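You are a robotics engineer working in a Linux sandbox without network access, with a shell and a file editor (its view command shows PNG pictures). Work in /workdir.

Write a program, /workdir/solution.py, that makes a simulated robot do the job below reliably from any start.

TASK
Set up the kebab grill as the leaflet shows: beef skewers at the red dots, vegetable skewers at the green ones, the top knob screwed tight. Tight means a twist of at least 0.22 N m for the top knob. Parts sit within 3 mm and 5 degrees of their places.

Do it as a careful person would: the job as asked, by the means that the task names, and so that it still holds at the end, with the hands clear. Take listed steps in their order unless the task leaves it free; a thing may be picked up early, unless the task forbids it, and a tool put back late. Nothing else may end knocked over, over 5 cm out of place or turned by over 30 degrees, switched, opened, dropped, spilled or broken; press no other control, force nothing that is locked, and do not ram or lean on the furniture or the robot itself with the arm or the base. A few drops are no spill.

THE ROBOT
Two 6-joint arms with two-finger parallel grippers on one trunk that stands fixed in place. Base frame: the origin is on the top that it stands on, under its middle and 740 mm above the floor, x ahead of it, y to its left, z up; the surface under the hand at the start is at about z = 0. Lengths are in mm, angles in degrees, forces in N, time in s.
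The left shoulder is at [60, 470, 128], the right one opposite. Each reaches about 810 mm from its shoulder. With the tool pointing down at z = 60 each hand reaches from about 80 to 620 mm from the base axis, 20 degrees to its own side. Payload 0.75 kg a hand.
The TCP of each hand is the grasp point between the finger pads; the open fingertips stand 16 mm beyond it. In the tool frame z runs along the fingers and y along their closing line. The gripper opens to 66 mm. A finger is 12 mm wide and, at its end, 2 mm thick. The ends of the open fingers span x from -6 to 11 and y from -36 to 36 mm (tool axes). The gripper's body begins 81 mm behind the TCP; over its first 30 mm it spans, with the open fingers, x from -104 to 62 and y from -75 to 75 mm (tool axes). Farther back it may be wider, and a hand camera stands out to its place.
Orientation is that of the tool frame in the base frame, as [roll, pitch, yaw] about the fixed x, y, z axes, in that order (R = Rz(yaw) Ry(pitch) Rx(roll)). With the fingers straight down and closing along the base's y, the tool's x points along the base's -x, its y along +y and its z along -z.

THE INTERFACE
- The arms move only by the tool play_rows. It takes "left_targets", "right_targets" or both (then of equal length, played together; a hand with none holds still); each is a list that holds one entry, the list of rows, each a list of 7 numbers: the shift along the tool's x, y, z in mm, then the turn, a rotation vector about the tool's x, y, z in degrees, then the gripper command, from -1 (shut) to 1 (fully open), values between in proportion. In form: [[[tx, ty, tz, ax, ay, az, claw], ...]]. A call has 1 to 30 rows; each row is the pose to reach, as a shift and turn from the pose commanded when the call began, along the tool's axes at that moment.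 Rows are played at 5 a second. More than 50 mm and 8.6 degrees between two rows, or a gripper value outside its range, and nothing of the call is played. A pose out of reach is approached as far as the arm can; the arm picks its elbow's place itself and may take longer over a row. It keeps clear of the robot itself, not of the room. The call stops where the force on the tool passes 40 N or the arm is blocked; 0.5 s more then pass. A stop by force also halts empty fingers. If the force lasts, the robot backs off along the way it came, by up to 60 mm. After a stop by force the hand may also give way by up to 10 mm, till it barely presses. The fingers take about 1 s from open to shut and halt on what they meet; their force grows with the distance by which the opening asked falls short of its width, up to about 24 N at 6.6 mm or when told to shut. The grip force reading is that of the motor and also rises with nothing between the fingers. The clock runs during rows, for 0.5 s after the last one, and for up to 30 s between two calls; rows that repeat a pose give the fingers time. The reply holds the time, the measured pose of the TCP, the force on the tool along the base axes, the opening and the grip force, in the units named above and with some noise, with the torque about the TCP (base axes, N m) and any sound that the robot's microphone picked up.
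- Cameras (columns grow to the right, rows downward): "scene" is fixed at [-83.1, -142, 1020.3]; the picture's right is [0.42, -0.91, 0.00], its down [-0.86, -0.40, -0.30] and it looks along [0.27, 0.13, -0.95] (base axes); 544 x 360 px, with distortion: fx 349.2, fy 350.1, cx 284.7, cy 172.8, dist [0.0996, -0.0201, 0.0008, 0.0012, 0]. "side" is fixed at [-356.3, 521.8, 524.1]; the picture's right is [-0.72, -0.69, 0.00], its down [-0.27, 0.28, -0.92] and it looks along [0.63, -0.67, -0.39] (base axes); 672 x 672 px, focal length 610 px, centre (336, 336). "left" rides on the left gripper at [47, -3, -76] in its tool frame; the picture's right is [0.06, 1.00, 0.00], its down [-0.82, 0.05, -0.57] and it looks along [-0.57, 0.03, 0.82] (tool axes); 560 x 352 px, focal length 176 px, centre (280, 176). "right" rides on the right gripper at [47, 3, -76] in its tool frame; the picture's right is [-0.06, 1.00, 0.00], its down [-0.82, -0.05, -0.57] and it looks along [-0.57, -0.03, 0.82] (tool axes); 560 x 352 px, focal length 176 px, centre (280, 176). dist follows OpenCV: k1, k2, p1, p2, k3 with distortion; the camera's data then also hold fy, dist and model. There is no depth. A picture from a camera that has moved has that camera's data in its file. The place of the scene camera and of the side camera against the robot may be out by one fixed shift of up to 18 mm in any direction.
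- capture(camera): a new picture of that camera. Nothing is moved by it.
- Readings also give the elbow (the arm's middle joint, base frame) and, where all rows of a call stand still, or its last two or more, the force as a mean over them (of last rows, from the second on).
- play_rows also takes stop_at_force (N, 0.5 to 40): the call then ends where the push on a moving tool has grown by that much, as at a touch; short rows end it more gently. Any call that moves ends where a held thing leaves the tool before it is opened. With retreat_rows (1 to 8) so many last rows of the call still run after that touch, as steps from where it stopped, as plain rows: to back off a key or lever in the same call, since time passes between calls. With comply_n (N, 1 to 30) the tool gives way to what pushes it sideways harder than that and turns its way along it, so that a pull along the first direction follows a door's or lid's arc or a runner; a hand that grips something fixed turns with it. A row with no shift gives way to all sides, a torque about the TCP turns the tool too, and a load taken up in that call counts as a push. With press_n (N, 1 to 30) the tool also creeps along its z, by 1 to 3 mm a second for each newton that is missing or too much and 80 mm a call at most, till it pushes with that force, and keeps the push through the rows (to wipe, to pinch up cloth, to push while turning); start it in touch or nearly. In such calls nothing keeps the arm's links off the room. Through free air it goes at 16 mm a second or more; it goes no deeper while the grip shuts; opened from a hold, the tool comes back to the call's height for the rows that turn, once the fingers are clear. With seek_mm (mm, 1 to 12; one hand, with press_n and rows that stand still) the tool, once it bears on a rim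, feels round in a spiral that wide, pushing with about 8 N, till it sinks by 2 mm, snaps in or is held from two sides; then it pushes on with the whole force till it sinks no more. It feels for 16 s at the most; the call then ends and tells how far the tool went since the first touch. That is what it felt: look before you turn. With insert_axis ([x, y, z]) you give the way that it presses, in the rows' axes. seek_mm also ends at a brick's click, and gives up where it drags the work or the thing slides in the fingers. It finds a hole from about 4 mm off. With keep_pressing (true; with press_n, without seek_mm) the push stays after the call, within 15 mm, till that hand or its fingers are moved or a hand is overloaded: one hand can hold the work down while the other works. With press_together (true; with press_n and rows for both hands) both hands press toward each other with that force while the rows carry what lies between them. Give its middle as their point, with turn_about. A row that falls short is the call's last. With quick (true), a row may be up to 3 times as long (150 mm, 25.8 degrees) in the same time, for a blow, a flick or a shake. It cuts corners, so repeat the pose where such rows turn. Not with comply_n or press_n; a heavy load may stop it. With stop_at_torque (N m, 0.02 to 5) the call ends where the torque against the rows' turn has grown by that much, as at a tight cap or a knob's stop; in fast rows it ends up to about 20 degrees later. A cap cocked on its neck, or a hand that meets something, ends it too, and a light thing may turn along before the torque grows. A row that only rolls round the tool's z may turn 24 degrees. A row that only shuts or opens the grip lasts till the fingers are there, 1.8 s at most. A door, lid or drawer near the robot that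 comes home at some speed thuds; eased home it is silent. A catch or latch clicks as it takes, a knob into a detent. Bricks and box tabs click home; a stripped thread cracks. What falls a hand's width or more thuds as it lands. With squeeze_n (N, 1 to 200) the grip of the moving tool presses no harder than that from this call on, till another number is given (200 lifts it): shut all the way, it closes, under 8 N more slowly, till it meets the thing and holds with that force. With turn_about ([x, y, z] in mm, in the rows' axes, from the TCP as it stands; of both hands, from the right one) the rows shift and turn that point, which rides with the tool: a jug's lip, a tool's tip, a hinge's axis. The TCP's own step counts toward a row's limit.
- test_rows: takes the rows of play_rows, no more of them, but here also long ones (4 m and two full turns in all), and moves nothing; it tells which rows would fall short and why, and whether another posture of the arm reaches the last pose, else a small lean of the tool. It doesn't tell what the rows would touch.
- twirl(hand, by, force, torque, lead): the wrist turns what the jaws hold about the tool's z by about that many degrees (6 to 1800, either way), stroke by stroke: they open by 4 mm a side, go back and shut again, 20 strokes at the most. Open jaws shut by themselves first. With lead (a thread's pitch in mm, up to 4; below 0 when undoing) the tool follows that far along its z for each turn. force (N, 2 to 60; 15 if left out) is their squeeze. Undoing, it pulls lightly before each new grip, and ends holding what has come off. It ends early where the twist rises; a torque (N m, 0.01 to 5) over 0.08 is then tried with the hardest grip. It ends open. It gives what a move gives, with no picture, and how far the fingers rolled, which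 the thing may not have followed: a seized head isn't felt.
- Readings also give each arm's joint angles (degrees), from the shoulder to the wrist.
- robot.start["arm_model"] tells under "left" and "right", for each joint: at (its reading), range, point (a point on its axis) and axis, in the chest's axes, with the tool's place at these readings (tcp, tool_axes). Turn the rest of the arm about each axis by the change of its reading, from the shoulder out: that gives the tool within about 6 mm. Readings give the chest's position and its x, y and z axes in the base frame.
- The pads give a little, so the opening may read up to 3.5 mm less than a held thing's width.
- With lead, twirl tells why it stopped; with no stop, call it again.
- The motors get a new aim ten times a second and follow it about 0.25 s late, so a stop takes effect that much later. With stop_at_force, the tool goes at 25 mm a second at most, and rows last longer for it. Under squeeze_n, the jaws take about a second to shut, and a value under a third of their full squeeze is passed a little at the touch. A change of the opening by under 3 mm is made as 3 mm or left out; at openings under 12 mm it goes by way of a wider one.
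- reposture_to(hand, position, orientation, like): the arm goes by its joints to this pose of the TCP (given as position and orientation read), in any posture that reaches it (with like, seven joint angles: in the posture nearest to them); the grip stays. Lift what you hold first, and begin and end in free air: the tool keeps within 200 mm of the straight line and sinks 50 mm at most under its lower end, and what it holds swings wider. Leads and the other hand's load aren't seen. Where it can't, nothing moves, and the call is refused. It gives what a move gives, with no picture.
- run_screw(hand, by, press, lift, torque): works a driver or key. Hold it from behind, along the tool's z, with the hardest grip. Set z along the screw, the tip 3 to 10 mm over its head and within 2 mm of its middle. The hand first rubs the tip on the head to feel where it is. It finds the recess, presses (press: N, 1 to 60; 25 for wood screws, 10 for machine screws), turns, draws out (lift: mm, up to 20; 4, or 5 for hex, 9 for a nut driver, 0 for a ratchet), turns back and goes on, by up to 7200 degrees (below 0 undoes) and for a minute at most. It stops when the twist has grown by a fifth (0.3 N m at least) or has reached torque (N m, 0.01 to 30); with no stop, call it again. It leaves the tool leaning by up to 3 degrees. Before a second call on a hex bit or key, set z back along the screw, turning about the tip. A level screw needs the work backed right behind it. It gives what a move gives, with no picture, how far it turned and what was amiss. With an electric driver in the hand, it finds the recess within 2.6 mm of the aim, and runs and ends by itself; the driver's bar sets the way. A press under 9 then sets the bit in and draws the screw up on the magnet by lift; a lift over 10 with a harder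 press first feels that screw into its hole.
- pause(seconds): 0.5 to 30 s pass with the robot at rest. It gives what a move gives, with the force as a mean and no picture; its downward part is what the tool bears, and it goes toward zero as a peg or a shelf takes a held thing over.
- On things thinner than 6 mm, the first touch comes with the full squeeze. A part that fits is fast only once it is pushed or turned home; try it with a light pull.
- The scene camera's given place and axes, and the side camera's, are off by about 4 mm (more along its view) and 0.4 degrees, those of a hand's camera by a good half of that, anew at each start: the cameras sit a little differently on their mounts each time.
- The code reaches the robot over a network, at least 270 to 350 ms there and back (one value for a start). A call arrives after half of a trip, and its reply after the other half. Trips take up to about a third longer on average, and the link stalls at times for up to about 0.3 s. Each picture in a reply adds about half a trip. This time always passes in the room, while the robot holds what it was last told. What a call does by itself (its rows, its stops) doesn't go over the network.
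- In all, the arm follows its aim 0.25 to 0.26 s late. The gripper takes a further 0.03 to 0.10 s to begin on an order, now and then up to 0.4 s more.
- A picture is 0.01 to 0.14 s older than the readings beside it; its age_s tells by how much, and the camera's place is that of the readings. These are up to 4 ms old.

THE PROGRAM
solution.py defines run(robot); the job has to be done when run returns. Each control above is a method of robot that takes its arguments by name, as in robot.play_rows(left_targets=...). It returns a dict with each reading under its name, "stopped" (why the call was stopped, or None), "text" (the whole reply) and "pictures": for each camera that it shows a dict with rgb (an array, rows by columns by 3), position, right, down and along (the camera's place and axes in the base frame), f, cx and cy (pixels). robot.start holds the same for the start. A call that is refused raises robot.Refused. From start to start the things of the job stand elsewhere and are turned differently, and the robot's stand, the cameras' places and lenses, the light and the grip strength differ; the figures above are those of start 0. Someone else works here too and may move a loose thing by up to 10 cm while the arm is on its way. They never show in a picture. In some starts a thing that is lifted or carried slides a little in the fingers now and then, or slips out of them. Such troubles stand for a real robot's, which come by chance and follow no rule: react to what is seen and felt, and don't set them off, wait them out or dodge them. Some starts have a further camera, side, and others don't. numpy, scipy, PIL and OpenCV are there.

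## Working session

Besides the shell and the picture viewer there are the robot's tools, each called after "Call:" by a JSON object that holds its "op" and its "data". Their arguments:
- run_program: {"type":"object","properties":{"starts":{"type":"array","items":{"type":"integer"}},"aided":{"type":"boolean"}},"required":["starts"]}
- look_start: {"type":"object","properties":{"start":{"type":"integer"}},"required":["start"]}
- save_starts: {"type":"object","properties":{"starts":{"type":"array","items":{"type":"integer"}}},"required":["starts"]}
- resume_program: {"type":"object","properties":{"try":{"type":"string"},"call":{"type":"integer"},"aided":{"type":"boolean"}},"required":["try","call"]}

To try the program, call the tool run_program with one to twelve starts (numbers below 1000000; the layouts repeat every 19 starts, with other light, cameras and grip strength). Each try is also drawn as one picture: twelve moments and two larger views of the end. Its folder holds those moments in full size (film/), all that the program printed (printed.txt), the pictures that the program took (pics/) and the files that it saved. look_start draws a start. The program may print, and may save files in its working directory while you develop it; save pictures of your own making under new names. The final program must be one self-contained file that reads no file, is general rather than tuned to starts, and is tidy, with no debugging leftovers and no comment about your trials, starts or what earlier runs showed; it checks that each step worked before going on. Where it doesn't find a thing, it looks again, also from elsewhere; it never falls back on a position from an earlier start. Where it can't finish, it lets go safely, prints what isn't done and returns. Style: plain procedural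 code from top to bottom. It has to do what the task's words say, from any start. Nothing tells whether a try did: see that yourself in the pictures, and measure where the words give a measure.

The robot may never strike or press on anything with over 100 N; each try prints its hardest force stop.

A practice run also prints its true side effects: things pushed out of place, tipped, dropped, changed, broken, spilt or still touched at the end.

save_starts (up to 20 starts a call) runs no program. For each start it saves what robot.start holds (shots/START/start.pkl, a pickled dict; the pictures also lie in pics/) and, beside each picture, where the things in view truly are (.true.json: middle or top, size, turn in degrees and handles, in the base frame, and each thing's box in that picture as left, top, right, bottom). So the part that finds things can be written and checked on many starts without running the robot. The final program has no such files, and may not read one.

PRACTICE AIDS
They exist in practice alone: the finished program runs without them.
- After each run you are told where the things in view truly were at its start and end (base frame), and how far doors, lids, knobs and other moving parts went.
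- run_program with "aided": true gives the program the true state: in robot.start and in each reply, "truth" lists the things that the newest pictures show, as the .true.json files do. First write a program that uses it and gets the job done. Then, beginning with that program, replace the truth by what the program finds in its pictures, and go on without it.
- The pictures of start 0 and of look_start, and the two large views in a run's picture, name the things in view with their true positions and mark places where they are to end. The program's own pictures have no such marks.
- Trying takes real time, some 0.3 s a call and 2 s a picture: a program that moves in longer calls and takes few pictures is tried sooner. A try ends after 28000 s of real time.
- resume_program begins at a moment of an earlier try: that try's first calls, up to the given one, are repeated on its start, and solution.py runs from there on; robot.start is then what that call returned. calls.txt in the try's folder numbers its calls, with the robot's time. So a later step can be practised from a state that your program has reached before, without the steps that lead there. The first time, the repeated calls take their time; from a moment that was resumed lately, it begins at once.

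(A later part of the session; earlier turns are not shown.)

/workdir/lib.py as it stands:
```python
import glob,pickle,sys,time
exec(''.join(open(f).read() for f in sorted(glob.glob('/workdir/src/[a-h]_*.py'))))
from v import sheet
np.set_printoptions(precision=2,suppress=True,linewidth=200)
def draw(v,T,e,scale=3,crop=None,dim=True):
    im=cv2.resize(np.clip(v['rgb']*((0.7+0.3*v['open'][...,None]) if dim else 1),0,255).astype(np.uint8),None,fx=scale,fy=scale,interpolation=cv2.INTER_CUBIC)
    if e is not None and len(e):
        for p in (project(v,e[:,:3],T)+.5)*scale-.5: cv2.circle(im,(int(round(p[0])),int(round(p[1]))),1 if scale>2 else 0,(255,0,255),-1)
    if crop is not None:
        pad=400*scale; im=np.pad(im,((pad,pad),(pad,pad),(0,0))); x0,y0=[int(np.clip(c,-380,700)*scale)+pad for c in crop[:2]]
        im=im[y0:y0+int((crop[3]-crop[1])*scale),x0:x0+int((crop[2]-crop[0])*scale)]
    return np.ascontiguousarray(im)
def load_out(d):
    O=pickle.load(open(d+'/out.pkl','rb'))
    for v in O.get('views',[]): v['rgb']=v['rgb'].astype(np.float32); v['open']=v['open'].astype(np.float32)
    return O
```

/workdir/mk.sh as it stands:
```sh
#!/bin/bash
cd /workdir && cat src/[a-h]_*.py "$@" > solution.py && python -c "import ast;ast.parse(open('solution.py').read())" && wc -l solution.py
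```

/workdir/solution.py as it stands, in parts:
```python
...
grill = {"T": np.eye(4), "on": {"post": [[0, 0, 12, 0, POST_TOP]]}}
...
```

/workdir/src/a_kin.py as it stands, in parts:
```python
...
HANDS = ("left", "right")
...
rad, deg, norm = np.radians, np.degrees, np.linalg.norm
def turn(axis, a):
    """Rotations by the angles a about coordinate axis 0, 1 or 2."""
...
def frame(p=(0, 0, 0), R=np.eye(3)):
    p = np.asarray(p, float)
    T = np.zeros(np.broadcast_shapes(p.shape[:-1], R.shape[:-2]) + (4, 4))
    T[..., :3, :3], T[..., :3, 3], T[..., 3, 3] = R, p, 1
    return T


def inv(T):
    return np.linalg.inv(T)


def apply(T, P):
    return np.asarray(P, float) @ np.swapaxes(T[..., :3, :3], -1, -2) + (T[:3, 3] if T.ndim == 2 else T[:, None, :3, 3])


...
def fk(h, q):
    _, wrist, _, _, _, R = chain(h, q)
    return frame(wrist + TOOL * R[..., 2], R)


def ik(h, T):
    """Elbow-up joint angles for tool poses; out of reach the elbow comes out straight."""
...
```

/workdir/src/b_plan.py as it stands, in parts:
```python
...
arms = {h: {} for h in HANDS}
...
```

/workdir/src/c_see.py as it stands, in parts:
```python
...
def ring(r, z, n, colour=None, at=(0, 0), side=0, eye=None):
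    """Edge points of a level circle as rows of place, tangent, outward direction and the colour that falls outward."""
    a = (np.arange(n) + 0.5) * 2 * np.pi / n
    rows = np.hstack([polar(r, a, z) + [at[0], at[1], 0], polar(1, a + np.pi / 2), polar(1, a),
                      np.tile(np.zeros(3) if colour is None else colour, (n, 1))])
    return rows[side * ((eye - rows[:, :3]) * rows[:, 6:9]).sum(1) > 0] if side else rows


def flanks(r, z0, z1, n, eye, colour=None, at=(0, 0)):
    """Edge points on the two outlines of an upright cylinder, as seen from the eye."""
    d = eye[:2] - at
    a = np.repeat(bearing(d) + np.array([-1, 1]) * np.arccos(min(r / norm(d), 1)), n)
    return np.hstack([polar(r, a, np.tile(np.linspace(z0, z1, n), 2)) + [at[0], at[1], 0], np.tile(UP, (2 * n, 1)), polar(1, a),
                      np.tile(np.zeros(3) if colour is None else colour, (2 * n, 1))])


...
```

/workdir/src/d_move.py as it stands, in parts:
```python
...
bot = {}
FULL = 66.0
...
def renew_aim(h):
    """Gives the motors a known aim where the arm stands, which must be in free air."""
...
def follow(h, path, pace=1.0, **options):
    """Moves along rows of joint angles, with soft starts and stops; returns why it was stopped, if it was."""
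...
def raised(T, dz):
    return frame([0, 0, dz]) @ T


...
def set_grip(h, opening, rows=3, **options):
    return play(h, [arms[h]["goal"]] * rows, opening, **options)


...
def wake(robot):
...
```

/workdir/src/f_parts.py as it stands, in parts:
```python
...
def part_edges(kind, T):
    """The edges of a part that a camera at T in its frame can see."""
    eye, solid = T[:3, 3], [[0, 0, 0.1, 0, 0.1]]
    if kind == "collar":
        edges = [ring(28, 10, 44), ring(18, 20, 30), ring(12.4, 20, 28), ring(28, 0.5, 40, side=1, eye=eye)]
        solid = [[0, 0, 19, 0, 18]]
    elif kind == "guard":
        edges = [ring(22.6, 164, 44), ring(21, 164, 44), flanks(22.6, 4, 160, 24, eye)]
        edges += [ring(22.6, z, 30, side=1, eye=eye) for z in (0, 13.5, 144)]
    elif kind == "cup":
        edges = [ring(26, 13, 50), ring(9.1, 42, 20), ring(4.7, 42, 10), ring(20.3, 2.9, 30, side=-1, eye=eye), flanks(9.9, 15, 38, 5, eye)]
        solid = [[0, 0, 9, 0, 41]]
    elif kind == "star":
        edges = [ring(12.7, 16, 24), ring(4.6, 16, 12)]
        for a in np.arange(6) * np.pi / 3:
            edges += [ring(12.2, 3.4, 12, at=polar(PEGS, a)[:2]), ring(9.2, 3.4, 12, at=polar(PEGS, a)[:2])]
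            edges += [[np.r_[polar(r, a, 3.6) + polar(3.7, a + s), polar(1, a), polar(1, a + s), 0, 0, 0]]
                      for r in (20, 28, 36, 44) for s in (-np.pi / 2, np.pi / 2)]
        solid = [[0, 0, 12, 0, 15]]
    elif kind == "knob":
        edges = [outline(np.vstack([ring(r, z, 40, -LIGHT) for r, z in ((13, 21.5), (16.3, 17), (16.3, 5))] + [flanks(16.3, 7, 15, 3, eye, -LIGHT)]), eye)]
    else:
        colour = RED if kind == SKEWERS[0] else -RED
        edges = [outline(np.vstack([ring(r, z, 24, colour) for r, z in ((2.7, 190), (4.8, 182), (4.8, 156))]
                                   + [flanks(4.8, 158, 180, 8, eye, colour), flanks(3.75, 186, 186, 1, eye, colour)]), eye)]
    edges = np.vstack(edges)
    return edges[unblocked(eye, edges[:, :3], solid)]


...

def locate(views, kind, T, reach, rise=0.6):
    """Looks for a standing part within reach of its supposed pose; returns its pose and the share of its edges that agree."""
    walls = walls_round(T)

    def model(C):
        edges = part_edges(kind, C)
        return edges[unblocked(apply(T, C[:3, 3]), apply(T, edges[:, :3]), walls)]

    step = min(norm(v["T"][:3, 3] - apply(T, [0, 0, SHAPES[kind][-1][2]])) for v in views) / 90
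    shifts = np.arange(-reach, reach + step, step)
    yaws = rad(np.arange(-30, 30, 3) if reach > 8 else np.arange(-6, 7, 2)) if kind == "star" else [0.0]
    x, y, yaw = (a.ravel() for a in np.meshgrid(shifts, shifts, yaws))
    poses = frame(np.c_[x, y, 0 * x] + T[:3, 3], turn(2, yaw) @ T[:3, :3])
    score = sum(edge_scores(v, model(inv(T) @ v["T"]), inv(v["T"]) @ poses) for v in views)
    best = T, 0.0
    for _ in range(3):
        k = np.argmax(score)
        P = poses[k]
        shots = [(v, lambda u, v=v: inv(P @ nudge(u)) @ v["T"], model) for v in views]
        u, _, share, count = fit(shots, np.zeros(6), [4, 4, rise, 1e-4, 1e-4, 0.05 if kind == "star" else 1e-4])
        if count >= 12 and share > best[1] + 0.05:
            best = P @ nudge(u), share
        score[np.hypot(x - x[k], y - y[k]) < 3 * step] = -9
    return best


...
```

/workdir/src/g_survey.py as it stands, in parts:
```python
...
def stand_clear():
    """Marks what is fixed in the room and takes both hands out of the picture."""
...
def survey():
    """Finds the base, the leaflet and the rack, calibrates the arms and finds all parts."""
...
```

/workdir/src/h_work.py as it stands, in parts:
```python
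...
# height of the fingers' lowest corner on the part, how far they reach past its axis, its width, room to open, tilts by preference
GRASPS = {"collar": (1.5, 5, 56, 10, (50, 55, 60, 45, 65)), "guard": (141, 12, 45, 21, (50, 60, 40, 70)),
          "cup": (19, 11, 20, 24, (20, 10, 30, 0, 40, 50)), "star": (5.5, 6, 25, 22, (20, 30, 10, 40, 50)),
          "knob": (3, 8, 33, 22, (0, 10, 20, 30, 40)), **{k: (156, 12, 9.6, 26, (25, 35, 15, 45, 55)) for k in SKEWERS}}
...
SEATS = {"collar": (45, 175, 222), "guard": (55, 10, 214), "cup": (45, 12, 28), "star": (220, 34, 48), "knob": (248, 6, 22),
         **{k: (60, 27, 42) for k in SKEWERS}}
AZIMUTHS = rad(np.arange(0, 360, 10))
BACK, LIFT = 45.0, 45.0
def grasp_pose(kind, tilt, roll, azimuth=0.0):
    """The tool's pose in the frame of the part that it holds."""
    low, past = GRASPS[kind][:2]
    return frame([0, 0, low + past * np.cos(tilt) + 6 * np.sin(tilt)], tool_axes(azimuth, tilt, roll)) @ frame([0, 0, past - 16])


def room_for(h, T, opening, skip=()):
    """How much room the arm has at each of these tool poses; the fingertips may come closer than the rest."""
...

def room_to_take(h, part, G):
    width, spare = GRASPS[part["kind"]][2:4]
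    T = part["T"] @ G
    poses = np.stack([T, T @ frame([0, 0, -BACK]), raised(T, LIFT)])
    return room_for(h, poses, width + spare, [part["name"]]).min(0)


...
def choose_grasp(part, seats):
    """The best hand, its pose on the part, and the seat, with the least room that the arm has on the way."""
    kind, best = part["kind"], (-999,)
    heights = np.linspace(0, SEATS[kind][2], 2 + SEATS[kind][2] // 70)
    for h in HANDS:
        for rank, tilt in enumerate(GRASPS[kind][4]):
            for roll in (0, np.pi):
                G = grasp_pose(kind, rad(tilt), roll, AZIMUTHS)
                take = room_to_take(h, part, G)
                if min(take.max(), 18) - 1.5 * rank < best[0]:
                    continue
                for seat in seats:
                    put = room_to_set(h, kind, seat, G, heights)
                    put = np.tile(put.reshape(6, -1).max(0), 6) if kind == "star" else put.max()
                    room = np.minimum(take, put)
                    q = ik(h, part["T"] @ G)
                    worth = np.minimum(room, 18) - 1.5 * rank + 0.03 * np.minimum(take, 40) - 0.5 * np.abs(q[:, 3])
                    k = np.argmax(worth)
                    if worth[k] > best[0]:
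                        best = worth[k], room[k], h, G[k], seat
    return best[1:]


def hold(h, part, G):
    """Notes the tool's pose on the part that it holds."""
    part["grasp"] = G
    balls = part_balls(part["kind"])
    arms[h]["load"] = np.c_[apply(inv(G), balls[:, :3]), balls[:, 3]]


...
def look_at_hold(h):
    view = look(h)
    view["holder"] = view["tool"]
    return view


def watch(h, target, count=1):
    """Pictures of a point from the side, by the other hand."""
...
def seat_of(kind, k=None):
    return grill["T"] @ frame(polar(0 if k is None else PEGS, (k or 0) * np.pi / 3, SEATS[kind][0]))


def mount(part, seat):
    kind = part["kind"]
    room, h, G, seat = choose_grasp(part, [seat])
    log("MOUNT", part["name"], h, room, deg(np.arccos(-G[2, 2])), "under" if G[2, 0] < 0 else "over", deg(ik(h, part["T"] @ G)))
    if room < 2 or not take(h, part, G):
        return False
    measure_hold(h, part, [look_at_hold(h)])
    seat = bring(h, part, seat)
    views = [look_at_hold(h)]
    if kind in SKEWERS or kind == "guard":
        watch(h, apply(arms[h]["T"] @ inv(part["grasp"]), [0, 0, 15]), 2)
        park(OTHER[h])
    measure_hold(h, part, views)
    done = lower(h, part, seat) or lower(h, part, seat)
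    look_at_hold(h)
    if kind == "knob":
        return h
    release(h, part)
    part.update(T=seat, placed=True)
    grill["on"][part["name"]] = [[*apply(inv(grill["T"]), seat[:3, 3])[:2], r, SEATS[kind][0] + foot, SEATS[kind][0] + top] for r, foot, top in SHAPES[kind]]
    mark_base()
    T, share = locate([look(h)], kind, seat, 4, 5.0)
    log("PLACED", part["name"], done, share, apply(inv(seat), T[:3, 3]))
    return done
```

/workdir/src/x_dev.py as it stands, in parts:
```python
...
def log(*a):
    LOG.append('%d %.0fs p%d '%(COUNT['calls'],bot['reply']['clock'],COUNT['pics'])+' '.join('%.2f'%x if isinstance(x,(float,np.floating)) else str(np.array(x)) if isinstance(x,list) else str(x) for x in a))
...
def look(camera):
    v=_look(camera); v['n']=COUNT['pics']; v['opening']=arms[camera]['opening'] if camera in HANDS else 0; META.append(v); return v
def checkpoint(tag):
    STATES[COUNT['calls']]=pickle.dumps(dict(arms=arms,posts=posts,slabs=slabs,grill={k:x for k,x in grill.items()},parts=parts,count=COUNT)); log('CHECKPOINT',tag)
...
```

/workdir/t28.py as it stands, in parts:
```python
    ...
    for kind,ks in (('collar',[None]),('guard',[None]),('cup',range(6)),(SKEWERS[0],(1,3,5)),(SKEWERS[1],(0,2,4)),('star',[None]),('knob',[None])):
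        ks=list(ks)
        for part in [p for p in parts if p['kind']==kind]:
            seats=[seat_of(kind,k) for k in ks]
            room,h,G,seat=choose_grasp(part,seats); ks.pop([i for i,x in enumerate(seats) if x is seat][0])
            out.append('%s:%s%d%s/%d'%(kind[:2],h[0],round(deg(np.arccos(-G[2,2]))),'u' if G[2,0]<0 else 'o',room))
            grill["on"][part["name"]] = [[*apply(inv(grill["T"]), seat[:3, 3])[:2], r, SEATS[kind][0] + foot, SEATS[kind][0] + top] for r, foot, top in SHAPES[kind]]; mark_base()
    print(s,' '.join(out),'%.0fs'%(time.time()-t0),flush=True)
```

```bash
cd /workdir && python - <<'E'
def sub(f,a,b):
    s=open(f).read(); assert a in s,(f,a); open(f,'w').write(s.replace(a,b))
f='src/h_work.py'; s=open(f).read()
a=s.index('def room_to_take'); b=s.index('def hold(')
s=s[:a]+'''def all_grasps(kind):
    """Tool poses on a part by tilt, by side of the camera and by azimuth."""
    return np.array([[grasp_pose(kind, rad(tilt), roll, AZIMUTHS) for roll in (0, np.pi)] for tilt in GRASPS[kind][4]])


def room_to_take(h, part, G):
    width, spare = GRASPS[part["kind"]][2:4]
    T = part["T"] @ G
    return room_for(h, np.stack([T, T @ frame([0, 0, -BACK]), raised(T, LIFT)]), width + spare, [part["name"]]).min(0)


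def room_to_set(h, kind, seat, G):
    T, top = seat @ G, SEATS[kind][2]
    poses = [T @ frame([0, 0, -BACK])] + [raised(T, z) for z in np.linspace(0, top, 2 + top // 70)]
    return room_for(h, np.stack(poses), min(GRASPS[kind][2] + 14, FULL)).min(0)


def choose_move(loose, seats):
    """Takes the seat that is hardest to fill, and gives it with the best part, hand and grasp, and the room that the arm has."""
    kind = loose[0]["kind"]
    G = all_grasps(kind)
    take = np.array([[room_to_take(h, part, G) for h in HANDS] for part in loose])
    twist = np.array([[np.abs(ik(h, part["T"] @ G)[..., 3]) for h in HANDS] for part in loose])
    choices = []
    for seat in seats:
        put = np.array([room_to_set(h, kind, seat, G) for h in HANDS])
        put = np.tile(put.reshape(put.shape[:3] + (6, -1)).max(3), 6) if kind == "star" else put.max(3, keepdims=True)
        room = np.minimum(take, put)
        worth = np.minimum(room, 18) - 1.5 * np.arange(len(G))[:, None, None] + 0.03 * np.minimum(take, 40) - 0.5 * twist
        k = np.unravel_index(np.argmax(worth), worth.shape)
        choices.append((np.maximum(worth.max((1, 2, 3, 4)), 0).sum(), seat, loose[k[0]], HANDS[k[1]], G[k[2:]], room[k]))
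    return min(choices, key=lambda c: c[0])[1:]


'''+s[b:]
open(f,'w').write(s)
sub(f,'(50, 55, 60, 45, 65)','(53, 46, 57)')
sub(f,'(20, 10, 30, 0, 40, 50)','(25, 33, 15, 42, 50)')
sub(f,'''    heights = np.linspace(0, SEATS[kind][2], 2 + SEATS[kind][2] // 70)
    room = room_to_set(h, kind, seats, part["grasp"], heights)
    qs = ik(h, raised(seats @ part["grasp"], heights[-1]))''','''    room = room_to_set(h, kind, seats, part["grasp"])
    qs = ik(h, raised(seats @ part["grasp"], SEATS[kind][2]))''')
sub(f,'''def mount(part, seat):
    kind = part["kind"]
    room, h, G, seat = choose_grasp(part, [seat])
''','''def mount(seat, part, h, G, room):
    kind = part["kind"]
''')
sub(f,'''        watch(h, apply(arms[h]["T"] @ inv(part["grasp"]), [0, 0, 15]), 2)
''','''        for v in watch(h, apply(arms[h]["T"] @ inv(part["grasp"]), [0, 0, 15]), 2):
            v.update(kind=kind, G0=part["grasp"], G1=part["grasp"])
''')
sub('src/f_parts.py','''ring(28, 0.5, 40, side=1, eye=eye)]
        solid = [[0, 0, 19, 0, 18]]''','''ring(28, 0.5, 40, side=1, eye=eye),
                 flanks(28, 2, 8, 3, eye), flanks(20, 12, 17, 4, eye)]
        solid = [[0, 0, 19, 0, 18], [0, 0, 27, 1, 9.5], [0, 0, 11, 0, 19]]''')
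sub('src/f_parts.py','rise=0.6','rise=1.0')
s=open('t28.py').read(); a=s.index('        ks=list(ks)'); b=s.index("            out.append")
s=s[:a]+'''        seats=[seat_of(kind,k) for k in ks]
        while seats:
            loose=[p for p in parts if p['kind']==kind and not p['placed']]
            if not loose: break
            seat,part,h,G,room=choose_move(loose,seats); seats=[x for x in seats if x is not seat]; part['placed']=True
'''+s[b:]
open('t28.py','w').write(s)
E
(python t28.py 0 1 2 3 4 5 6 7 8 9 > /tmp/a.txt &  python t28.py 10 11 12 13 14 15 16 17 18 > /tmp/b.txt; wait) 2>&1 | tail; cat /tmp/a.txt /tmp/b.txt | cut -c1-100
```

```text
0 co:r53u/6 gu:r50u/21 cu:l25o/16 cu:r33o/14 cu:r25o/16 cu:r25o/16 cu:r25o/16 cu:r25o/16 be:l35u/20 
1 co:r46o/7 gu:l50u/21 cu:l25o/14 cu:l25o/16 cu:l33o/23 cu:r25o/16 cu:r25o/16 cu:r25o/16 be:l25u/30 
2 co:l53u/6 gu:l50u/13 cu:l42u/10 cu:r33o/12 cu:r33o/19 cu:r25o/16 cu:r25o/16 cu:r25o/16 be:l25u/30 
3 co:r46o/7 gu:r50u/21 cu:l25o/16 cu:l33o/18 cu:r33o/16 cu:r25o/16 cu:r25o/16 cu:r25o/16 be:l35u/13 
4 co:r46o/7 gu:l50u/21 cu:l25o/11 cu:l33o/19 cu:r25o/16 cu:r25o/16 cu:r25o/16 cu:r33o/17 be:l25u/29 
5 co:r53u/6 gu:r50u/21 cu:l33o/19 cu:r25o/11 cu:r25o/16 cu:r25o/16 cu:r25o/16 cu:r25o/16 be:l35u/13 
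6 co:r46o/7 gu:r50u/21 cu:l42u/16 cu:r25o/16 cu:r25o/16 cu:r25o/16 cu:r25o/16 cu:r25o/16 be:l25u/32 
7 co:r53u/6 gu:l50u/18 cu:l25o/16 cu:l25o/16 cu:r25o/16 cu:r25o/16 cu:r25o/16 cu:r25o/16 be:l25u/30 
8 co:r53u/6 gu:l50u/21 cu:l42o/16 cu:l25o/16 cu:r33o/16 cu:r25o/16 cu:r25o/16 cu:r25o/16 be:l25u/32 
9 co:r53u/6 gu:r50u/21 cu:l25o/16 cu:l42o/15 cu:r25o/16 cu:r25o/16 cu:r25o/16 cu:r25o/16 be:l25u/24 
10 co:r53u/6 gu:l50u/21 cu:l50u/14 cu:l25o/16 cu:l25o/16 cu:r25o/16 cu:r25o/16 cu:r25o/16 be:l25u/30
11 co:r53u/1 gu:r50u/21 cu:l25o/16 cu:l25o/16 cu:r25o/16 cu:r25o/16 cu:r25o/16 cu:r33o/19 be:l25u/27
12 co:r53u/6 gu:l50u/21 cu:l33o/23 cu:r25o/16 cu:r25o/16 cu:r25o/16 cu:r25o/16 cu:r25o/16 be:l35u/13
13 co:r46o/2 gu:l50u/18 cu:l25o/16 cu:r50u/14 cu:l33o/18 cu:r25o/16 cu:r25o/16 cu:r25o/16 be:l25u/34
14 co:r53u/6 gu:r50u/21 cu:l25o/9 cu:l33o/22 cu:r25o/16 cu:r25o/16 cu:r25o/16 cu:r25o/16 be:l25u/33 
15 co:r53u/6 gu:l50u/21 cu:l33o/14 cu:l33o/6 cu:r25o/15 cu:r33o/23 cu:r25o/16 cu:r25o/16 be:l25u/29 
16 co:r53u/6 gu:r50u/21 cu:l42o/16 cu:l33o/17 cu:r25o/16 cu:r25o/16 cu:r25o/16 cu:r42o/17 be:l25u/31
17 co:r53u/6 gu:r50u/21 cu:l33o/13 cu:l42u/21 cu:r25o/16 cu:r25o/16 cu:r25o/16 cu:r25o/16 be:l45u/18
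18 co:r46o/6 gu:r50u/21 cu:l42u/21 cu:r33o/16 cu:r25o/16 cu:r25o/16 cu:r25o/16 cu:r33o/20 be:l25u/31
```

```bash
cd /workdir && cat > src/y_exp1.py <<'E'
def do(kind,ks=(None,)):
    seats=[seat_of(kind,k) for k in ks]
    while seats:
        c=choose_move([p for p in parts if p['kind']==kind and not p['placed']],seats); seats=[x for x in seats if x is not c[0]]
        r=mount(*c); checkpoint(kind)
        if kind=='knob': return r
def dev_main(robot):
    key=round(robot.start['left_position'][0])
    wake(robot); stand_clear(); survey(); log('survey',[(p['name'][:2],*p['T'][:2,3].round().tolist()) for p in parts]); checkpoint('survey')
    if key==301: do('collar'); do('guard'); do('cup',(0,3))
    if key==327: do('cup',(1,4)); do(SKEWERS[0],(1,)); do(SKEWERS[1],(4,))
    if key in(302,303):
        do('star'); h=do('knob'); part=[p for p in parts if p['kind']=='knob'][0]; arm=arms[h]
        axis=grill['T']; T0=fk(h,arm['goal'])
        def turned(a,dz=0): return raised(axis@frame(R=turn(2,a))@inv(axis)@T0,dz)
        A=rad(np.arange(-180,181,5)); ok=room_for(h,turned(A),50,['knob 1'])>3
        lo=hi=36
        while lo>0 and ok[lo-1]: lo-=1
        while hi<72 and ok[hi+1]: hi+=1
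        log('range',deg(A[lo]),deg(A[hi])); a=0; dz=0
        for k in range(8):
            for a0,a1 in zip(np.linspace(a,A[lo],3),np.linspace(a,A[lo],3)[1:]):
                st=follow(h,ik(h,turned(np.linspace(a0,a1,30),dz)),0.8,stop_at_torque=0.4)
                log('stroke',k,st,apply(inv(axis),apply(arm['T'],inv(part['grasp'])[:3,3])),deg(arm['goal']-arm['q']),bot['reply'][h+'_force'],100*np.array(bot['reply'][h+'_moment']),arm['opening'],bot['reply']['text'][-120:] if k==0 else '')
                if st: break
            v=look_at_hold(h); set_grip(h,46,1)
            if st: renew_aim(h); break
            follow(h,ik(h,turned(np.linspace(A[lo],A[hi],60),dz)),1.0); a=A[hi]
            T,share=locate([look(h)],'knob',raised(turned(a,dz)@inv(part['grasp']),0),4,5.0); log('knob at',share,apply(inv(axis),T[:3,3]))
            set_grip(h,0,1); dz-=0.3
        look(h); checkpoint('end')
        log(robot.test_rows(**{h+'_targets':[[[0,0,-50,0,0,0,1],[0,0,600,0,0,0,1]]]}))
E
./mk.sh src/x_dev.py src/y_exp1.py
```

```text
1360 solution.py
```

Call:
{"op": "run_program", "data": {"starts": [0,12,5], "aided": true}}

```text
start 0: the program ran to its end; ended at 394 s after 158 calls; force stops 0; side effects: none; picture: runs/007_start0/film.png
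truly, at the start (base frame, mm): kebab grill base middle [310.0, -8.0, 127.0], turned -89.0 degrees; heater collar middle [470.0, -193.0, 10.0], turned -79.0 degrees; heater guard middle [482.0, 81.0, 82.0], turned 88.0 degrees; drip cup middle [156.0, -282.0, 21.0], turned -40.0 degrees; beef skewer middle [181.0, 241.0, 107.0], turned -70.0 degrees; drip cup middle [235.0, -370.0, 21.0], turned 145.0 degrees; vegetable skewer middle [202.0, 182.0, 107.0], turned -70.0 degrees; drip cup middle [408.0, -336.0, 21.0], turned -175.0 degrees; beef skewer middle [261.0, 203.0, 107.0], turned -70.0 degrees; drip cup middle [245.0, -218.0, 21.0], turned 139.0 degrees; vegetable skewer middle [240.0, 262.0, 107.0], turned -70.0 degrees; drip cup middle [331.0, -214.0, 21.0], turned -30.0 degrees; beef skewer middle [298.0, 283.0, 107.0], turned -70.0 degrees; drip cup middle [143.0, -20.0, 21.0], turned -140.0 degrees; vegetable skewer middle [319.0, 225.0, 107.0], turned -70.0 degrees; top star middle [478.0, 203.0, 8.0], turned 101.0 degrees
truly, at the end (base frame, mm): kebab grill base middle [308.0, -13.0, 127.0], turned -90.0 degrees; heater collar middle [331.0, 8.0, 71.0], turned -91.0 degrees; heater guard middle [310.0, -17.0, 175.0], turned 123.0 degrees; drip cup middle [156.0, -282.0, 21.0], turned -40.0 degrees; beef skewer middle [181.0, 241.0, 107.0], turned -70.0 degrees; drip cup middle [235.0, -370.0, 21.0], turned 145.0 degrees; vegetable skewer middle [202.0, 182.0, 107.0], turned -70.0 degrees; drip cup middle [408.0, -336.0, 21.0], turned -175.0 degrees; beef skewer middle [261.0, 203.0, 107.0], turned -70.0 degrees; drip cup middle [369.0, 4.0, 73.0], turned 40.0 degrees; vegetable skewer middle [240.0, 262.0, 107.0], turned -70.0 degrees; drip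 cup middle [248.0, -13.0, 66.0], turned 116.0 degrees; beef skewer middle [298.0, 283.0, 107.0], turned -70.0 degrees; drip cup middle [143.0, -20.0, 21.0], turned -140.0 degrees; vegetable skewer middle [319.0, 225.0, 107.0], turned -70.0 degrees; top star middle [478.0, 203.0, 8.0], turned 101.0 degrees
real 581 s {'calls': 158, 'pics': 41}

start 12: the program ran to its end; ended at 413 s after 161 calls; force stops 0; side effects: none; picture: runs/007_start12/film.png
truly, at the start (base frame, mm): kebab grill base middle [310.0, -10.0, 127.0], turned -90.0 degrees; heater collar middle [452.0, -262.0, 10.0], turned -44.0 degrees; heater guard middle [580.0, 194.0, 82.0], turned -126.0 degrees; drip cup middle [216.0, -212.0, 21.0], turned -111.0 degrees; beef skewer middle [221.0, 270.0, 107.0], turned -102.0 degrees; drip cup middle [327.0, -277.0, 21.0], turned 165.0 degrees; vegetable skewer middle [208.0, 209.0, 107.0], turned -102.0 degrees; drip cup middle [291.0, -171.0, 21.0], turned 1.0 degrees; beef skewer middle [269.0, 196.0, 107.0], turned -102.0 degrees; drip cup middle [42.0, -184.0, 21.0], turned -64.0 degrees; vegetable skewer middle [282.0, 257.0, 107.0], turned -102.0 degrees; drip cup middle [157.0, -81.0, 21.0], turned -154.0 degrees; beef skewer middle [343.0, 244.0, 107.0], turned -102.0 degrees; drip cup middle [225.0, -374.0, 21.0], turned 157.0 degrees; vegetable skewer middle [330.0, 183.0, 107.0], turned -102.0 degrees; top star middle [511.0, 77.0, 8.0], turned -89.0 degrees
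truly, at the end (base frame, mm): kebab grill base middle [310.0, -10.0, 127.0], turned -90.0 degrees; heater collar middle [452.0, -262.0, 10.0], turned -44.0 degrees; heater guard middle [580.0, 194.0, 82.0], turned -126.0 degrees; drip cup middle [280.0, -63.0, 66.0], turned 124.0 degrees; beef skewer middle [221.0, 270.0, 107.0], turned -102.0 degrees; drip cup middle [327.0, -277.0, 21.0], turned 165.0 degrees; vegetable skewer middle [282.0, -63.0, 155.0], turned -164.0 degrees; drip cup middle [291.0, -171.0, 21.0], turned 1.0 degrees; beef skewer middle [269.0, 196.0, 107.0], turned -102.0 degrees; drip cup middle [42.0, -184.0, 21.0], turned -64.0 degrees; vegetable skewer middle [282.0, 257.0, 107.0], turned -102.0 degrees; drip cup middle [339.0, 42.0, 66.0], turned -149.0 degrees; beef skewer middle [339.0, 41.0, 155.0], turned -83.0 degrees; drip cup middle [225.0, -374.0, 21.0], turned 157.0 degrees; vegetable skewer middle [330.0, 183.0, 107.0], turned -102.0 degrees; top star middle [511.0, 77.0, 8.0], turned -89.0 degrees
real 588 s {'calls': 161, 'pics': 43}

start 5: the program ran to its end; ended at 387 s after 133 calls; force stops 0; side effects: kb knob is still touched; picture: runs/007_start5/film.png
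truly, at the start (base frame, mm): kebab grill base middle [273.0, -16.0, 127.0], turned -94.0 degrees; heater collar middle [452.0, -255.0, 10.0], turned -86.0 degrees; heater guard middle [456.0, -38.0, 82.0], turned 142.0 degrees; drip cup middle [202.0, -194.0, 21.0], turned 65.0 degrees; beef skewer middle [316.0, 215.0, 107.0], turned -62.0 degrees; drip cup middle [174.0, -292.0, 21.0], turned 10.0 degrees; vegetable skewer middle [345.0, 160.0, 107.0], turned -62.0 degrees; drip cup middle [290.0, -184.0, 21.0], turned -98.0 degrees; beef skewer middle [399.0, 189.0, 107.0], turned -62.0 degrees; drip cup middle [318.0, -268.0, 21.0], turned -103.0 degrees; vegetable skewer middle [371.0, 244.0, 107.0], turned -62.0 degrees; drip cup middle [378.0, -173.0, 21.0], turned -99.0 degrees; beef skewer middle [426.0, 273.0, 107.0], turned -62.0 degrees; drip cup middle [246.0, -275.0, 21.0], turned -91.0 degrees; vegetable skewer middle [454.0, 218.0, 107.0], turned -62.0 degrees; top star middle [604.0, 172.0, 8.0], turned 64.0 degrees
truly, at the end (base frame, mm): kebab grill base middle [273.0, -16.0, 127.0], turned -94.0 degrees; heater collar middle [452.0, -255.0, 10.0], turned -86.0 degrees; heater guard middle [456.0, -38.0, 82.0], turned 142.0 degrees; drip cup middle [202.0, -194.0, 21.0], turned 65.0 degrees; beef skewer middle [316.0, 215.0, 107.0], turned -62.0 degrees; drip cup middle [174.0, -292.0, 21.0], turned 10.0 degrees; vegetable skewer middle [345.0, 160.0, 107.0], turned -62.0 degrees; drip cup middle [290.0, -184.0, 21.0], turned -98.0 degrees; beef skewer middle [399.0, 189.0, 107.0], turned -62.0 degrees; drip cup middle [318.0, -268.0, 21.0], turned -103.0 degrees; vegetable skewer middle [371.0, 244.0, 107.0], turned -62.0 degrees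; drip cup middle [378.0, -173.0, 21.0], turned -99.0 degrees; beef skewer middle [426.0, 273.0, 107.0], turned -62.0 degrees; drip cup middle [246.0, -275.0, 21.0], turned -91.0 degrees; vegetable skewer middle [454.0, 218.0, 107.0], turned -62.0 degrees; top star middle [604.0, 172.0, 8.0], turned 64.0 degrees
real 539 s {'calls': 133, 'pics': 37}
```

```bash
cd /workdir && cut -c1-170 runs/007_start0/log.txt; echo; cut -c1-150 runs/007_start12/log.txt | tail -n +3
```

```text
46 150s p15 survey [['be' '182.0' '240.0']
 ['be' '262.0' '204.0']
 ['be' '298.0' '284.0']
 ['ve' '320.0' '226.0']
 ['ve' '240.0' '262.0']
 ['ve' '204.0' '182.0']
 ['st' '483.0' '205.0']
 ['co' '477.0' '-190.0']
 ['cu' '149.0' '-20.0']
 ['cu' '252.0' '-217.0']
 ['cu' '163.0' '-282.0']
 ['cu' '242.0' '-371.0']
 ['cu' '339.0' '-213.0']
 ['cu' '416.0' '-333.0']
 ['kn' '465.0' '-18.0']
 ['gu' '488.0' '82.0']]
46 150s p15 CHECKPOINT survey
46 150s p15 MOUNT collar 1 right 6.20 53.00 under [ 50.6  57.4  52.8 -44.3 100.  124.9]
49 176s p16 locate collar 1 0.85 [-0.7 -1.2 -0.9]
51 181s p16 at grasp [ 0.7 -0.1 -0.6]
52 183s p16 shut 54.60 24.00
54 185s p17 hold collar 0.68 65 [-0.4  3.5 -0.9] [ 2.2  0.8 -0.1] [0.2 0.1 0.2 0.7 0.1 0.5]
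54 185s p17 bring 6.37 [ 73.4   6.3  88.  -46.2  49.7  61.8]
56 193s p18 hold collar 0.81 66 [-1.2  3.6  4.2] [-2.3  0.5 -0.1] [0.2 0.4 0.2 0.7 0.1 0.5]
62 202s p18   at [ -0.6  -1.  193.7] miss [ -1.1   0.4 -14.7] [ 2.3  3.4 26.9]
64 204s p19   at [-13.6  -7.1 139. ] miss [-9.6 12.  30. ] [8.4 8.6 6.3]
65 206s p19   at [-15.4  -7.  120.5] miss [-9.8 13.8 27.2] [9.  9.6 6.5]
66 209s p19   at [-15.6  -8.3 103.6] miss [-11.1  13.7  22.8] [10.7 11.9  8.1]
67 211s p19   at [-14.4  -8.7  84.6] miss [-11.3  12.4  20.5] [10.6 14.2  7.5]
68 214s p19   at [-15.7  -6.   60.8] miss [-8.9 14.2 22.9] [8.  9.5 5.1]
69 216s p19   at [-15.8  -5.3  40.6] miss [-8.2 14.4 21.9] [ 6.3 10.4  6.8]
70 219s p19   at [-16.   -5.1  26.3] miss [-8.1 14.7 14.8] [ 5.5  7.5 11.7]
71 221s p19   at [-14.6  -4.7  18.3] miss [-7.4 13.4  1.5] [-2.4 -5.8 22.1]
72 221s p19 play_rows | stopped in row 7 (right hand): the held thing left the tool; the commanded pose is now the measured one | 
72 224s p19   at [-3.7  3.5  4.3] miss [0. 0. 0.] [-0.3 -2.5  1.1]
76 228s p21 PLACED collar 1 True 0.23 [ 4.3 -5.4 -0.4]
76 228s p21 CHECKPOINT collar
76 228s p21 MOUNT guard 1 right 21.48 50.00 under [52.8 41.8 54.1 -3.9 34.2  5. ]
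81 241s p22 locate guard 1 0.74 [ 1.1  0.2 -0.2]
84 246s p22 at grasp [ 0.5 -0.2 -0.4]
85 248s p22 shut 44.80 23.90
87 250s p23 hold guard 0.81 70 [1.5 2.  0.6] [ 1.  -0.8 -0. ] [0.1 0.1 0.1 0.6 0.1 0.6]
87 250s p23 bring 20.97 [61.  10.4 51.3  0.3 69.7  0. ]
89 256s p24 watch 28.52 179.87 9.46
93 266s p25 watch 22.30 213.30 10.90
100 288s p26 hold guard 0.81 70 [-4.4 -4.1 -1.2] [-2.4  2.6 -0.1] [0.1 0.1 0.2 0.7 0.1 0.5]
106 300s p26   at [-4.6 -4.6 -0.1] miss [ 3.6  5.4 14.1] [ 2.8  2.3 -0.8]
108 303s p27   at [-1.4 -1.3 -1.4] miss [1.2 1.6 5.4] [-0.2 -0.5  8.3]
109 304s p27   at [ 0.2  0.7 -1.4] miss [-0.  -0.8 -0.1] [-0.3 -1.3 11. ]
113 308s p29 PLACED guard 1 True 0.42 [ 0.4 -1.9  0.1]
113 308s p29 CHECKPOINT guard
113 308s p29 MOUNT cup 5 right 16.64 25.00 over [42.2 30.1 88.2  0.9 86.7  1.9]
117 318s p30 locate cup 5 0.90 [-1.  -0.6 -0. ]
119 322s p30 at grasp [-0.4 -0.4 -1.7]
120 324s p30 shut 19.20 24.20
122 326s p31 hold cup 0.67 41 [ 0.5  0.7 -3.6] [-0.4 -0.  -0.4] [0.2 0.1 0.2 0.4 0.2 0.6]
122 326s p31 bring 16.30 [  73.7   19.    90.1  -20.7   54.4 -127.6]
125 338s p32 hold cup 0.64 37 [-0.3 -0.4 -3.7] [-0.1  0.9 -0. ] [0.2 0.1 0.2 0.4 0.2 0.8]
127 341s p32   at [ 0.3 -0.3 15.7] miss [ 0.2 -0.4  0.3] [-0.4  0.4  2.7]
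129 344s p33   at [0.9 0.5 6.6] miss [ 0.9  0.4 -0.6] [ 0.3 -0.5  1.8]
130 345s p33   at [-1.4 -2.4  5.1] miss [-1.7 -2.1 -6.6] [-0.1 -0.4  7.3]
134 350s p35 PLACED cup 5 True 0.74 [1.2 4.2 1.2]
134 350s p35 CHECKPOINT cup
134 350s p35 MOUNT cup 2 right 16.64 25.00 over [ 52.2  20.1 105.3   1.   79.6   1.9]
138 362s p36 locate cup 2 0.78 [ 0.5 -0.2  0.4]
140 366s p36 at grasp [-0.9  0.5 -0.9]
141 368s p36 shut 17.10 23.90
143 370s p37 hold cup 0.62 29 [-0.3 -0.5 -7.9] [-1.4  1.1  0. ] [0.3 0.2 0.4 0.5 0.3 0.8]
143 370s p37 bring 13.99 [47.7 47.  41.1 23.2 92.8 87.2]
145 377s p38 hold cup 0.68 34 [0.3 0.4 0.6] [ 0.8 -0.2 -0. ] [0.2 0.2 0.2 0.5 0.2 0.8]
151 384s p38   at [ 0.8 -0.8 15.3] miss [0.8 0.8 0.7] [5.  5.7 0.3]
153 387s p39   at [ 1.  -0.6  4.9] miss [0.6 1.  1.1] [4.8 5.9 2.1]
154 388s p39   at [-0.7 -0.6  4.5] miss [ 0.6 -0.7 -6. ] [2.  2.7 9.8]
158 394s p41 PLACED cup 2 True 0.51 [-2.5 -0.   7.2]
158 394s p41 CHECKPOINT cup

 ['be' '341.0' '247.0']
 ['ve' '281.0' '260.0']
 ['ve' '329.0' '186.0']
 ['ve' '207.0' '212.0']
 ['st' '506.0' '77.0']
 ['co' '450.0' '-261.0']
 ['cu' '289.0' '-172.0']
 ['cu' '214.0' '-213.0']
 ['cu' '326.0' '-278.0']
 ['cu' '154.0' '-83.0']
 ['cu' '226.0' '-375.0']
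 ['cu' '40.0' '-187.0']
 ['kn' '366.0' '-207.0']
 ['gu' '576.0' '196.0']]
47 150s p15 CHECKPOINT survey
47 150s p15 MOUNT cup 4 left 18.64 25.00 over [ -72.9   37.8   74.1  -25.2   56.6 -111. ]
51 181s p16 locate cup 4 0.84 [-0.1  0.3  1.6]
54 186s p16 at grasp [ 0.6 -0.3 -0. ]
55 188s p16 shut 17.00 32.80
57 190s p17 hold cup 0.79 38 [ 0.2  0.9 -0.6] [0.4 0.4 0. ] [0.1 0.1 0.2 0.5 0.2 0.8]
57 190s p17 bring 23.51 [-48.   26.6  78.8 -25.8  68.3 -99.7]
59 197s p18 hold cup 0.63 29 [ 0.6  0.6 -5.5] [ 0.7 -0.6 -0. ] [0.1 0.2 0.3 0.5 0.2 0.8]
65 204s p18   at [-0.8  1.  16.6] miss [ 1.  -0.9 -0.6] [ 1.7 -2.6 -0.6]
67 206s p19   at [0.4 1.3 6.4] miss [-0.2 -1.3 -0.4] [ 0.4 -0.1  1.5]
68 208s p19   at [ 1.3  1.5 -1.3] miss [-1.  -1.7 -0.2] [-0.9  1.5  2.2]
72 212s p21 PLACED cup 4 True 0.77 [0.2 0.3 0.6]
72 212s p21 CHECKPOINT cup
72 212s p21 MOUNT cup 2 right 23.75 25.00 over [ 57.1  17.  109.6   3.1  78.3   5.8]
76 225s p22 locate cup 2 0.80 [ 1.2 -0.4 -0.9]
78 229s p22 at grasp [ 0.7  0.7 -1.5]
79 231s p22 shut 17.10 32.50
81 233s p23 hold cup 0.71 37 [ 1.6  0.3 -5.9] [-0.7 -0.2  0. ] [0.2 0.1 0.2 0.4 0.2 0.6]
81 233s p23 bring 24.26 [ 54.8  12.1  99.7  21.4  52.1 123.4]
84 243s p24 hold cup 0.75 40 [0.3 0.2 0.1] [ 0.3 -0.8 -0.2] [0.2 0.1 0.3 0.4 0.2 0.6]
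85 245s p24   at [ 0.5  0.4 16.4] miss [-0.   0.6 -0.4] [-0.9  0.9  2. ]
87 247s p25   at [-1.5  1.1  6.7] miss [-1.8 -0.4 -0.7] [-0.7 -0.1  0.7]
88 249s p25   at [-0.1  0.8 -1.3] miss [-0.7  0.4 -0.2] [0.3 0.  1.8]
92 253s p27 PLACED cup 2 True 0.71 [-1.8 -0.  -2.7]
92 253s p27 CHECKPOINT cup
92 253s p27 MOUNT beef skewer 3 left 32.18 25.00 under [-25.8   6.   94.3 -22.7  90.4 116.2]
96 266s p28 locate beef skewer 3 0.78 [-2.3 -4.3 -1.1]
98 270s p28 at grasp [-0.7  0.1 -1.2]
99 272s p28 shut 8.60 32.90
101 274s p29 hold beef skewer 0.00 0 [-25.  -21.   -1.6] [-6.4  7.7 -0. ] [2.  0.5 2.  0.9 2.3 0.9]
101 274s p29 bring 26.88 [-48.   27.   45.8 -23.8  97.9  66.3]
103 279s p30 watch 26.80 175.95 18.39
108 298s p31 watch 24.30 201.61 12.78
115 321s p32 hold beef skewer 0.67 6 [9.5 8.3 1.2] [ 2.6 -3.1  0. ] [0.5 0.4 0.8 0.8 2.1 0.9]
116 323s p32   at [-0.4  0.  30.9] miss [0.3 0.1 0.1] [ 4.3 -5.1  2.4]
118 325s p33   at [-0.9  0.4 21.2] miss [ 1.  -0.1 -0.2] [ 4.5 -5.9  2.5]
119 327s p33   at [-0.9  0.3  9.6] miss [0.9 0.  0.1] [ 4.7 -4.4  1.2]
120 329s p33   at [-0.9  0.5 -1.7] miss [ 1.  -0.1  0.2] [ 4.1 -4.9  1.7]
124 333s p35 PLACED beef skewer 3 True 0.85 [-1.  -2.2 -1.6]
124 333s p35 CHECKPOINT beef skewer
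124 333s p35 MOUNT vegetable skewer 3 left 26.41 35.00 under [ -81.7   -5.2  111.5   32.2   88.5 -116.9]
128 344s p36 locate vegetable skewer 3 0.71 [-2.3 -4.2 -0.3]
131 348s p36 at grasp [ 0.5 -0.2 -2.1]
132 350s p36 shut 8.60 32.80
134 352s p37 hold vegetable skewer 0.50 7 [-0.5 -0.5  0.2] [-0.2  0.2 -0. ] [0.5 0.2 0.7 0.8 2.1 0.8]
134 352s p37 bring 26.53 [-76.3  29.3  45.5  25.2  80.  -45.7]
136 358s p38 watch 28.99 167.51 9.90
140 366s p39 watch 19.53 165.91 10.49
147 396s p40 hold vegetable skewer 0.69 9 [33.2 21.  -1.3] [  6.3 -10.1   0.2] [0.8 0.3 1.7 0.7 2.1 0.8]
153 403s p40   at [ 0.5 -0.4 29.4] miss [0.1 0.6 1.6] [ 1.3 -6.4  2.1]
155 405s p41   at [ 0.6 -0.7 22.8] miss [ 0.3  0.9 -1.8] [ 1.3 -4.4 -0.2]
156 407s p41   at [ 1.4 -0.7 11.6] miss [-0.1  1.5 -1.8] [ 1.3 -4.8  0.8]
157 409s p41   at [ 1.4 -0.3 -0.5] miss [-0.5  1.4 -1. ] [ 0.6 -5.8  1.3]
161 413s p43 PLACED vegetable skewer 3 True 0.88 [ 3.2  4.7 -0.4]
161 413s p43 CHECKPOINT vegetable skewer
```

```bash
cd /workdir && tail -n +3 runs/007_start5/log.txt | cut -c1-700
```

```text
 ['be' '426.0' '277.0']
 ['ve' '371.0' '249.0']
 ['ve' '455.0' '221.0']
 ['ve' '344.0' '165.0']
 ['st' '607.0' '173.0']
 ['co' '453.0' '-254.0']
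 ['cu' '204.0' '-192.0']
 ['cu' '381.0' '-170.0']
 ['cu' '320.0' '-267.0']
 ['cu' '293.0' '-182.0']
 ['cu' '246.0' '-273.0']
 ['cu' '176.0' '-290.0']
 ['kn' '472.0' '-180.0']
 ['gu' '459.0' '-36.0']]
49 166s p15 CHECKPOINT survey
49 166s p15 MOUNT star 1 left -3.35 20.00 over [ -26.2   48.4   56.1   -7.9   56.8 -157.1]
49 166s p15 CHECKPOINT star
49 166s p15 MOUNT knob 1 right 13.23 20.00 under [34.3 25.4 97.8  3.2 36.9 -7.9]
52 192s p16 locate knob 1 0.78 [-0.5 -0.6  0.5]
54 196s p16 at grasp [-0.2  0.4 -1. ]
55 198s p16 shut 30.40 33.00
57 200s p17 hold knob 0.52 14 [ 2.9  2.5 -0. ] [-2.1  2.7 -0. ] [0.2 0.1 0.5 0.7 1.4 0.8]
57 200s p17 bring 28.49 [64.5 17.1 57.   0.7 85.3 -2.1]
59 205s p18 hold knob 0.48 13 [ 4.2  3.5 -1. ] [ 0.1 -0.1 -0. ] [0.2 0.2 0.6 0.8 1.4 0.8]
60 207s p18   at [ 0.4 -0.3 11.3] miss [-0.5  0.1 -1.3] [3.  5.1 2.2]
62 210s p19   at [ 0.4 -0.2  7.1] miss [-0.5  0.  -7.1] [2.  4.2 5.8]
63 213s p19   at [ 0.2 -0.3  7.2] miss [-0.3  0.2 -7.2] [0.2 0.9 4.2]
64 216s p19   at [ 0.1 -0.5  7.3] miss [-0.4  0.4 -7.3] [0.8 1.5 4. ]
65 220s p19   at [-2.1 -2.1  1.6] miss [ 0.9  2.8 -1.6] [0.3 0.8 2.7]
66 221s p19   at [-2.1 -2.1  1.4] miss [ 0.9  2.8 -2.9] [-0.4  0.5  2.7]
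67 221s p20 CHECKPOINT knob
67 221s p20 range -85.00 80.00
68 224s p20 stroke 0 None [ -3.   -1.1 247.1] [-0.1  0.2 -0.1 -0.5 -0.4  0.7] [-3.1 -8.3 -2.8] [ 7. -4. 10.] 30.40 z of: [120.0, -220.0]
chest position: [-0.0, 0.2, 128.0]
chest axes: [[1.0, 0.0, 0.0], [0.0, 1.0, 0.0], [0.0, 0.0, 1.0]]
69 228s p20 stroke 0 None [ -3.2   1.2 246.9] [-0.3  0.8 -1.2 -0.4  0.9  0.2] [-1.1 -5.4 -3.2] [-21.  13.  11.] 30.40  z of: [90.0, -250.0]
chest position: [-0.0, 0.2, 128.0]
chest axes: [[1.0, 0.0, 0.0], [0.0, 1.0, 0.0], [0.0, 0.0, 1.0]]
74 237s p22 knob at 0.49 [  0.7  -0.4 247. ]
76 244s p22 stroke 1 None [  0.6   1.1 247.4] [-0.  -0.   0.2  0.   0.2  0.2] [3.5 7.7 2.9] [ 4. 13. 10.] 32.50 
77 248s p22 stroke 1 None [  1.9  -0.  247.1] [ 0.1 -0.4  0.9  0.3 -0.4  0.4] [-1.9 -7.3 -3.1] [28. -9. 14.] 32.30 
82 258s p24 knob at 0.49 [ -0.    1.3 245.1]
84 265s p24 stroke 2 None [  0.6   0.7 247. ] [ 0.1  0.2 -0.2 -0.1  0.5  0.1] [ 3.6  4.6 -0.3] [-7. 19.  8.] 32.70 
85 270s p24 stroke 2 None [  1.2  -0.1 246.8] [ 0.1  0.4 -0.6  0.1  0.6  0.3] [-1.8 -6.4 -3.9] [18.  6. 10.] 32.70 
90 279s p26 knob at 0.48 [  0.8  -0.4 245.8]
92 286s p26 stroke 3 None [  1.    1.3 246.6] [ 0.1  0.1 -0.  -0.   0.5  0.2] [3.1 6.6 0. ] [-3. 11.  8.] 30.40 
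93 290s p26 stroke 3 None [  1.6  -0.3 246.3] [ 0.1  0.7 -1.1  0.2  0.9 -0.1] [ 0.9 -4.4 -1.7] [-31.  -7.  15.] 30.40 
98 300s p28 knob at 0.60 [  1.1  -0.3 245.5]
100 307s p28 stroke 4 None [  0.9   1.  245.6] [ 0.1 -0.2  0.3 -0.1  0.   0.2] [3.4 5.8 1.3] [ 1. 16.  7.] 32.50 
101 312s p28 stroke 4 None [  1.7  -0.2 245.4] [ 0.1  0.2 -0.3  0.2  0.3  0.1] [-1.8 -6.1 -0.7] [ 6.  4. 11.] 32.50 
106 321s p30 knob at 0.52 [  0.8   0.2 244.3]
108 328s p30 stroke 5 None [  0.5   0.8 246.3] [ 0.1 -0.1  0.3 -0.2  0.   0.2] [ 1.9  4.9 -0.9] [7. 5. 9.] 32.70 
109 332s p30 stroke 5 None [  1.3  -0.4 246.3] [ 0.1 -0.3  0.8  0.2 -0.4  0.3] [-1.  -9.1 -3.5] [30. -2. 13.] 32.50 
114 342s p32 knob at 0.67 [  1.3  -0.2 244.3]
116 349s p32 stroke 6 None [  1.1   1.4 245.7] [ 0.1 -0.   0.2 -0.1  0.3  0.2] [3.9 6.9 0. ] [2. 7. 9.] 30.40 
117 353s p32 stroke 6 None [  1.7  -0.3 245.6] [ 0.1 -0.2  0.5  0.2 -0.2  0. ] [-1.6 -8.1 -6.1] [ 30. -19.  12.] 30.40 
122 363s p34 knob at 0.53 [  0.4  -0.5 243.3]
124 370s p34 stroke 7 None [  0.7   0.8 245.5] [ 0.   0.3 -0.4  0.   0.7  0.2] [ 3.1  7.3 -0.5] [ 2. 10.  5.] 32.50 
125 375s p34 stroke 7 None [  1.6  -0.  245.4] [ 0.1 -0.1  0.4  0.2 -0.1  0.3] [-1.4 -6.  -4.7] [17. -2. 11.] 32.50 
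130 384s p36 knob at 0.66 [  1.3  -0.3 242.9]
132 386s p37 CHECKPOINT end
133 386s p37 test_rows | None | right hand would fall short: row 1, 2 (row 1: the arm is stretched; short by 33.0 mm and 0.0 degrees; no clear posture reaches the last pose from here)
133 386s p37 {'stopped': None, 'text': 'right hand would fall short: row 1, 2 (row 1: the arm is stretched; short by 33.0 mm and 0.0 degrees; no clear posture reaches the last pose from here)', 'right hand would fall short': 'row 1, 2 (row 1: the arm is stretched; short by 33.0 mm and 0.0 degrees; no clear posture reaches the last pose from here)', 'truth': [{'name': 'kebab grill base', 'centre': [273.0, -16.0, 127.0], 'size': [206.0, 206.0, 254.0], 'yaw': -94.0, 'tilt': 0, 'foot_top_z': [0.0, 254.0]}, {'name': 'heater collar', 'centre': [452.0, -255.0, 10.0], 'size': [56.0, 56.0, 20.0], 'yaw': -86.0, 'tilt': 0, 'foot_top_z': [0.0, 20.0]}, {'name': 'heater guard', 'centre': [456.0, -38.0, 82
```

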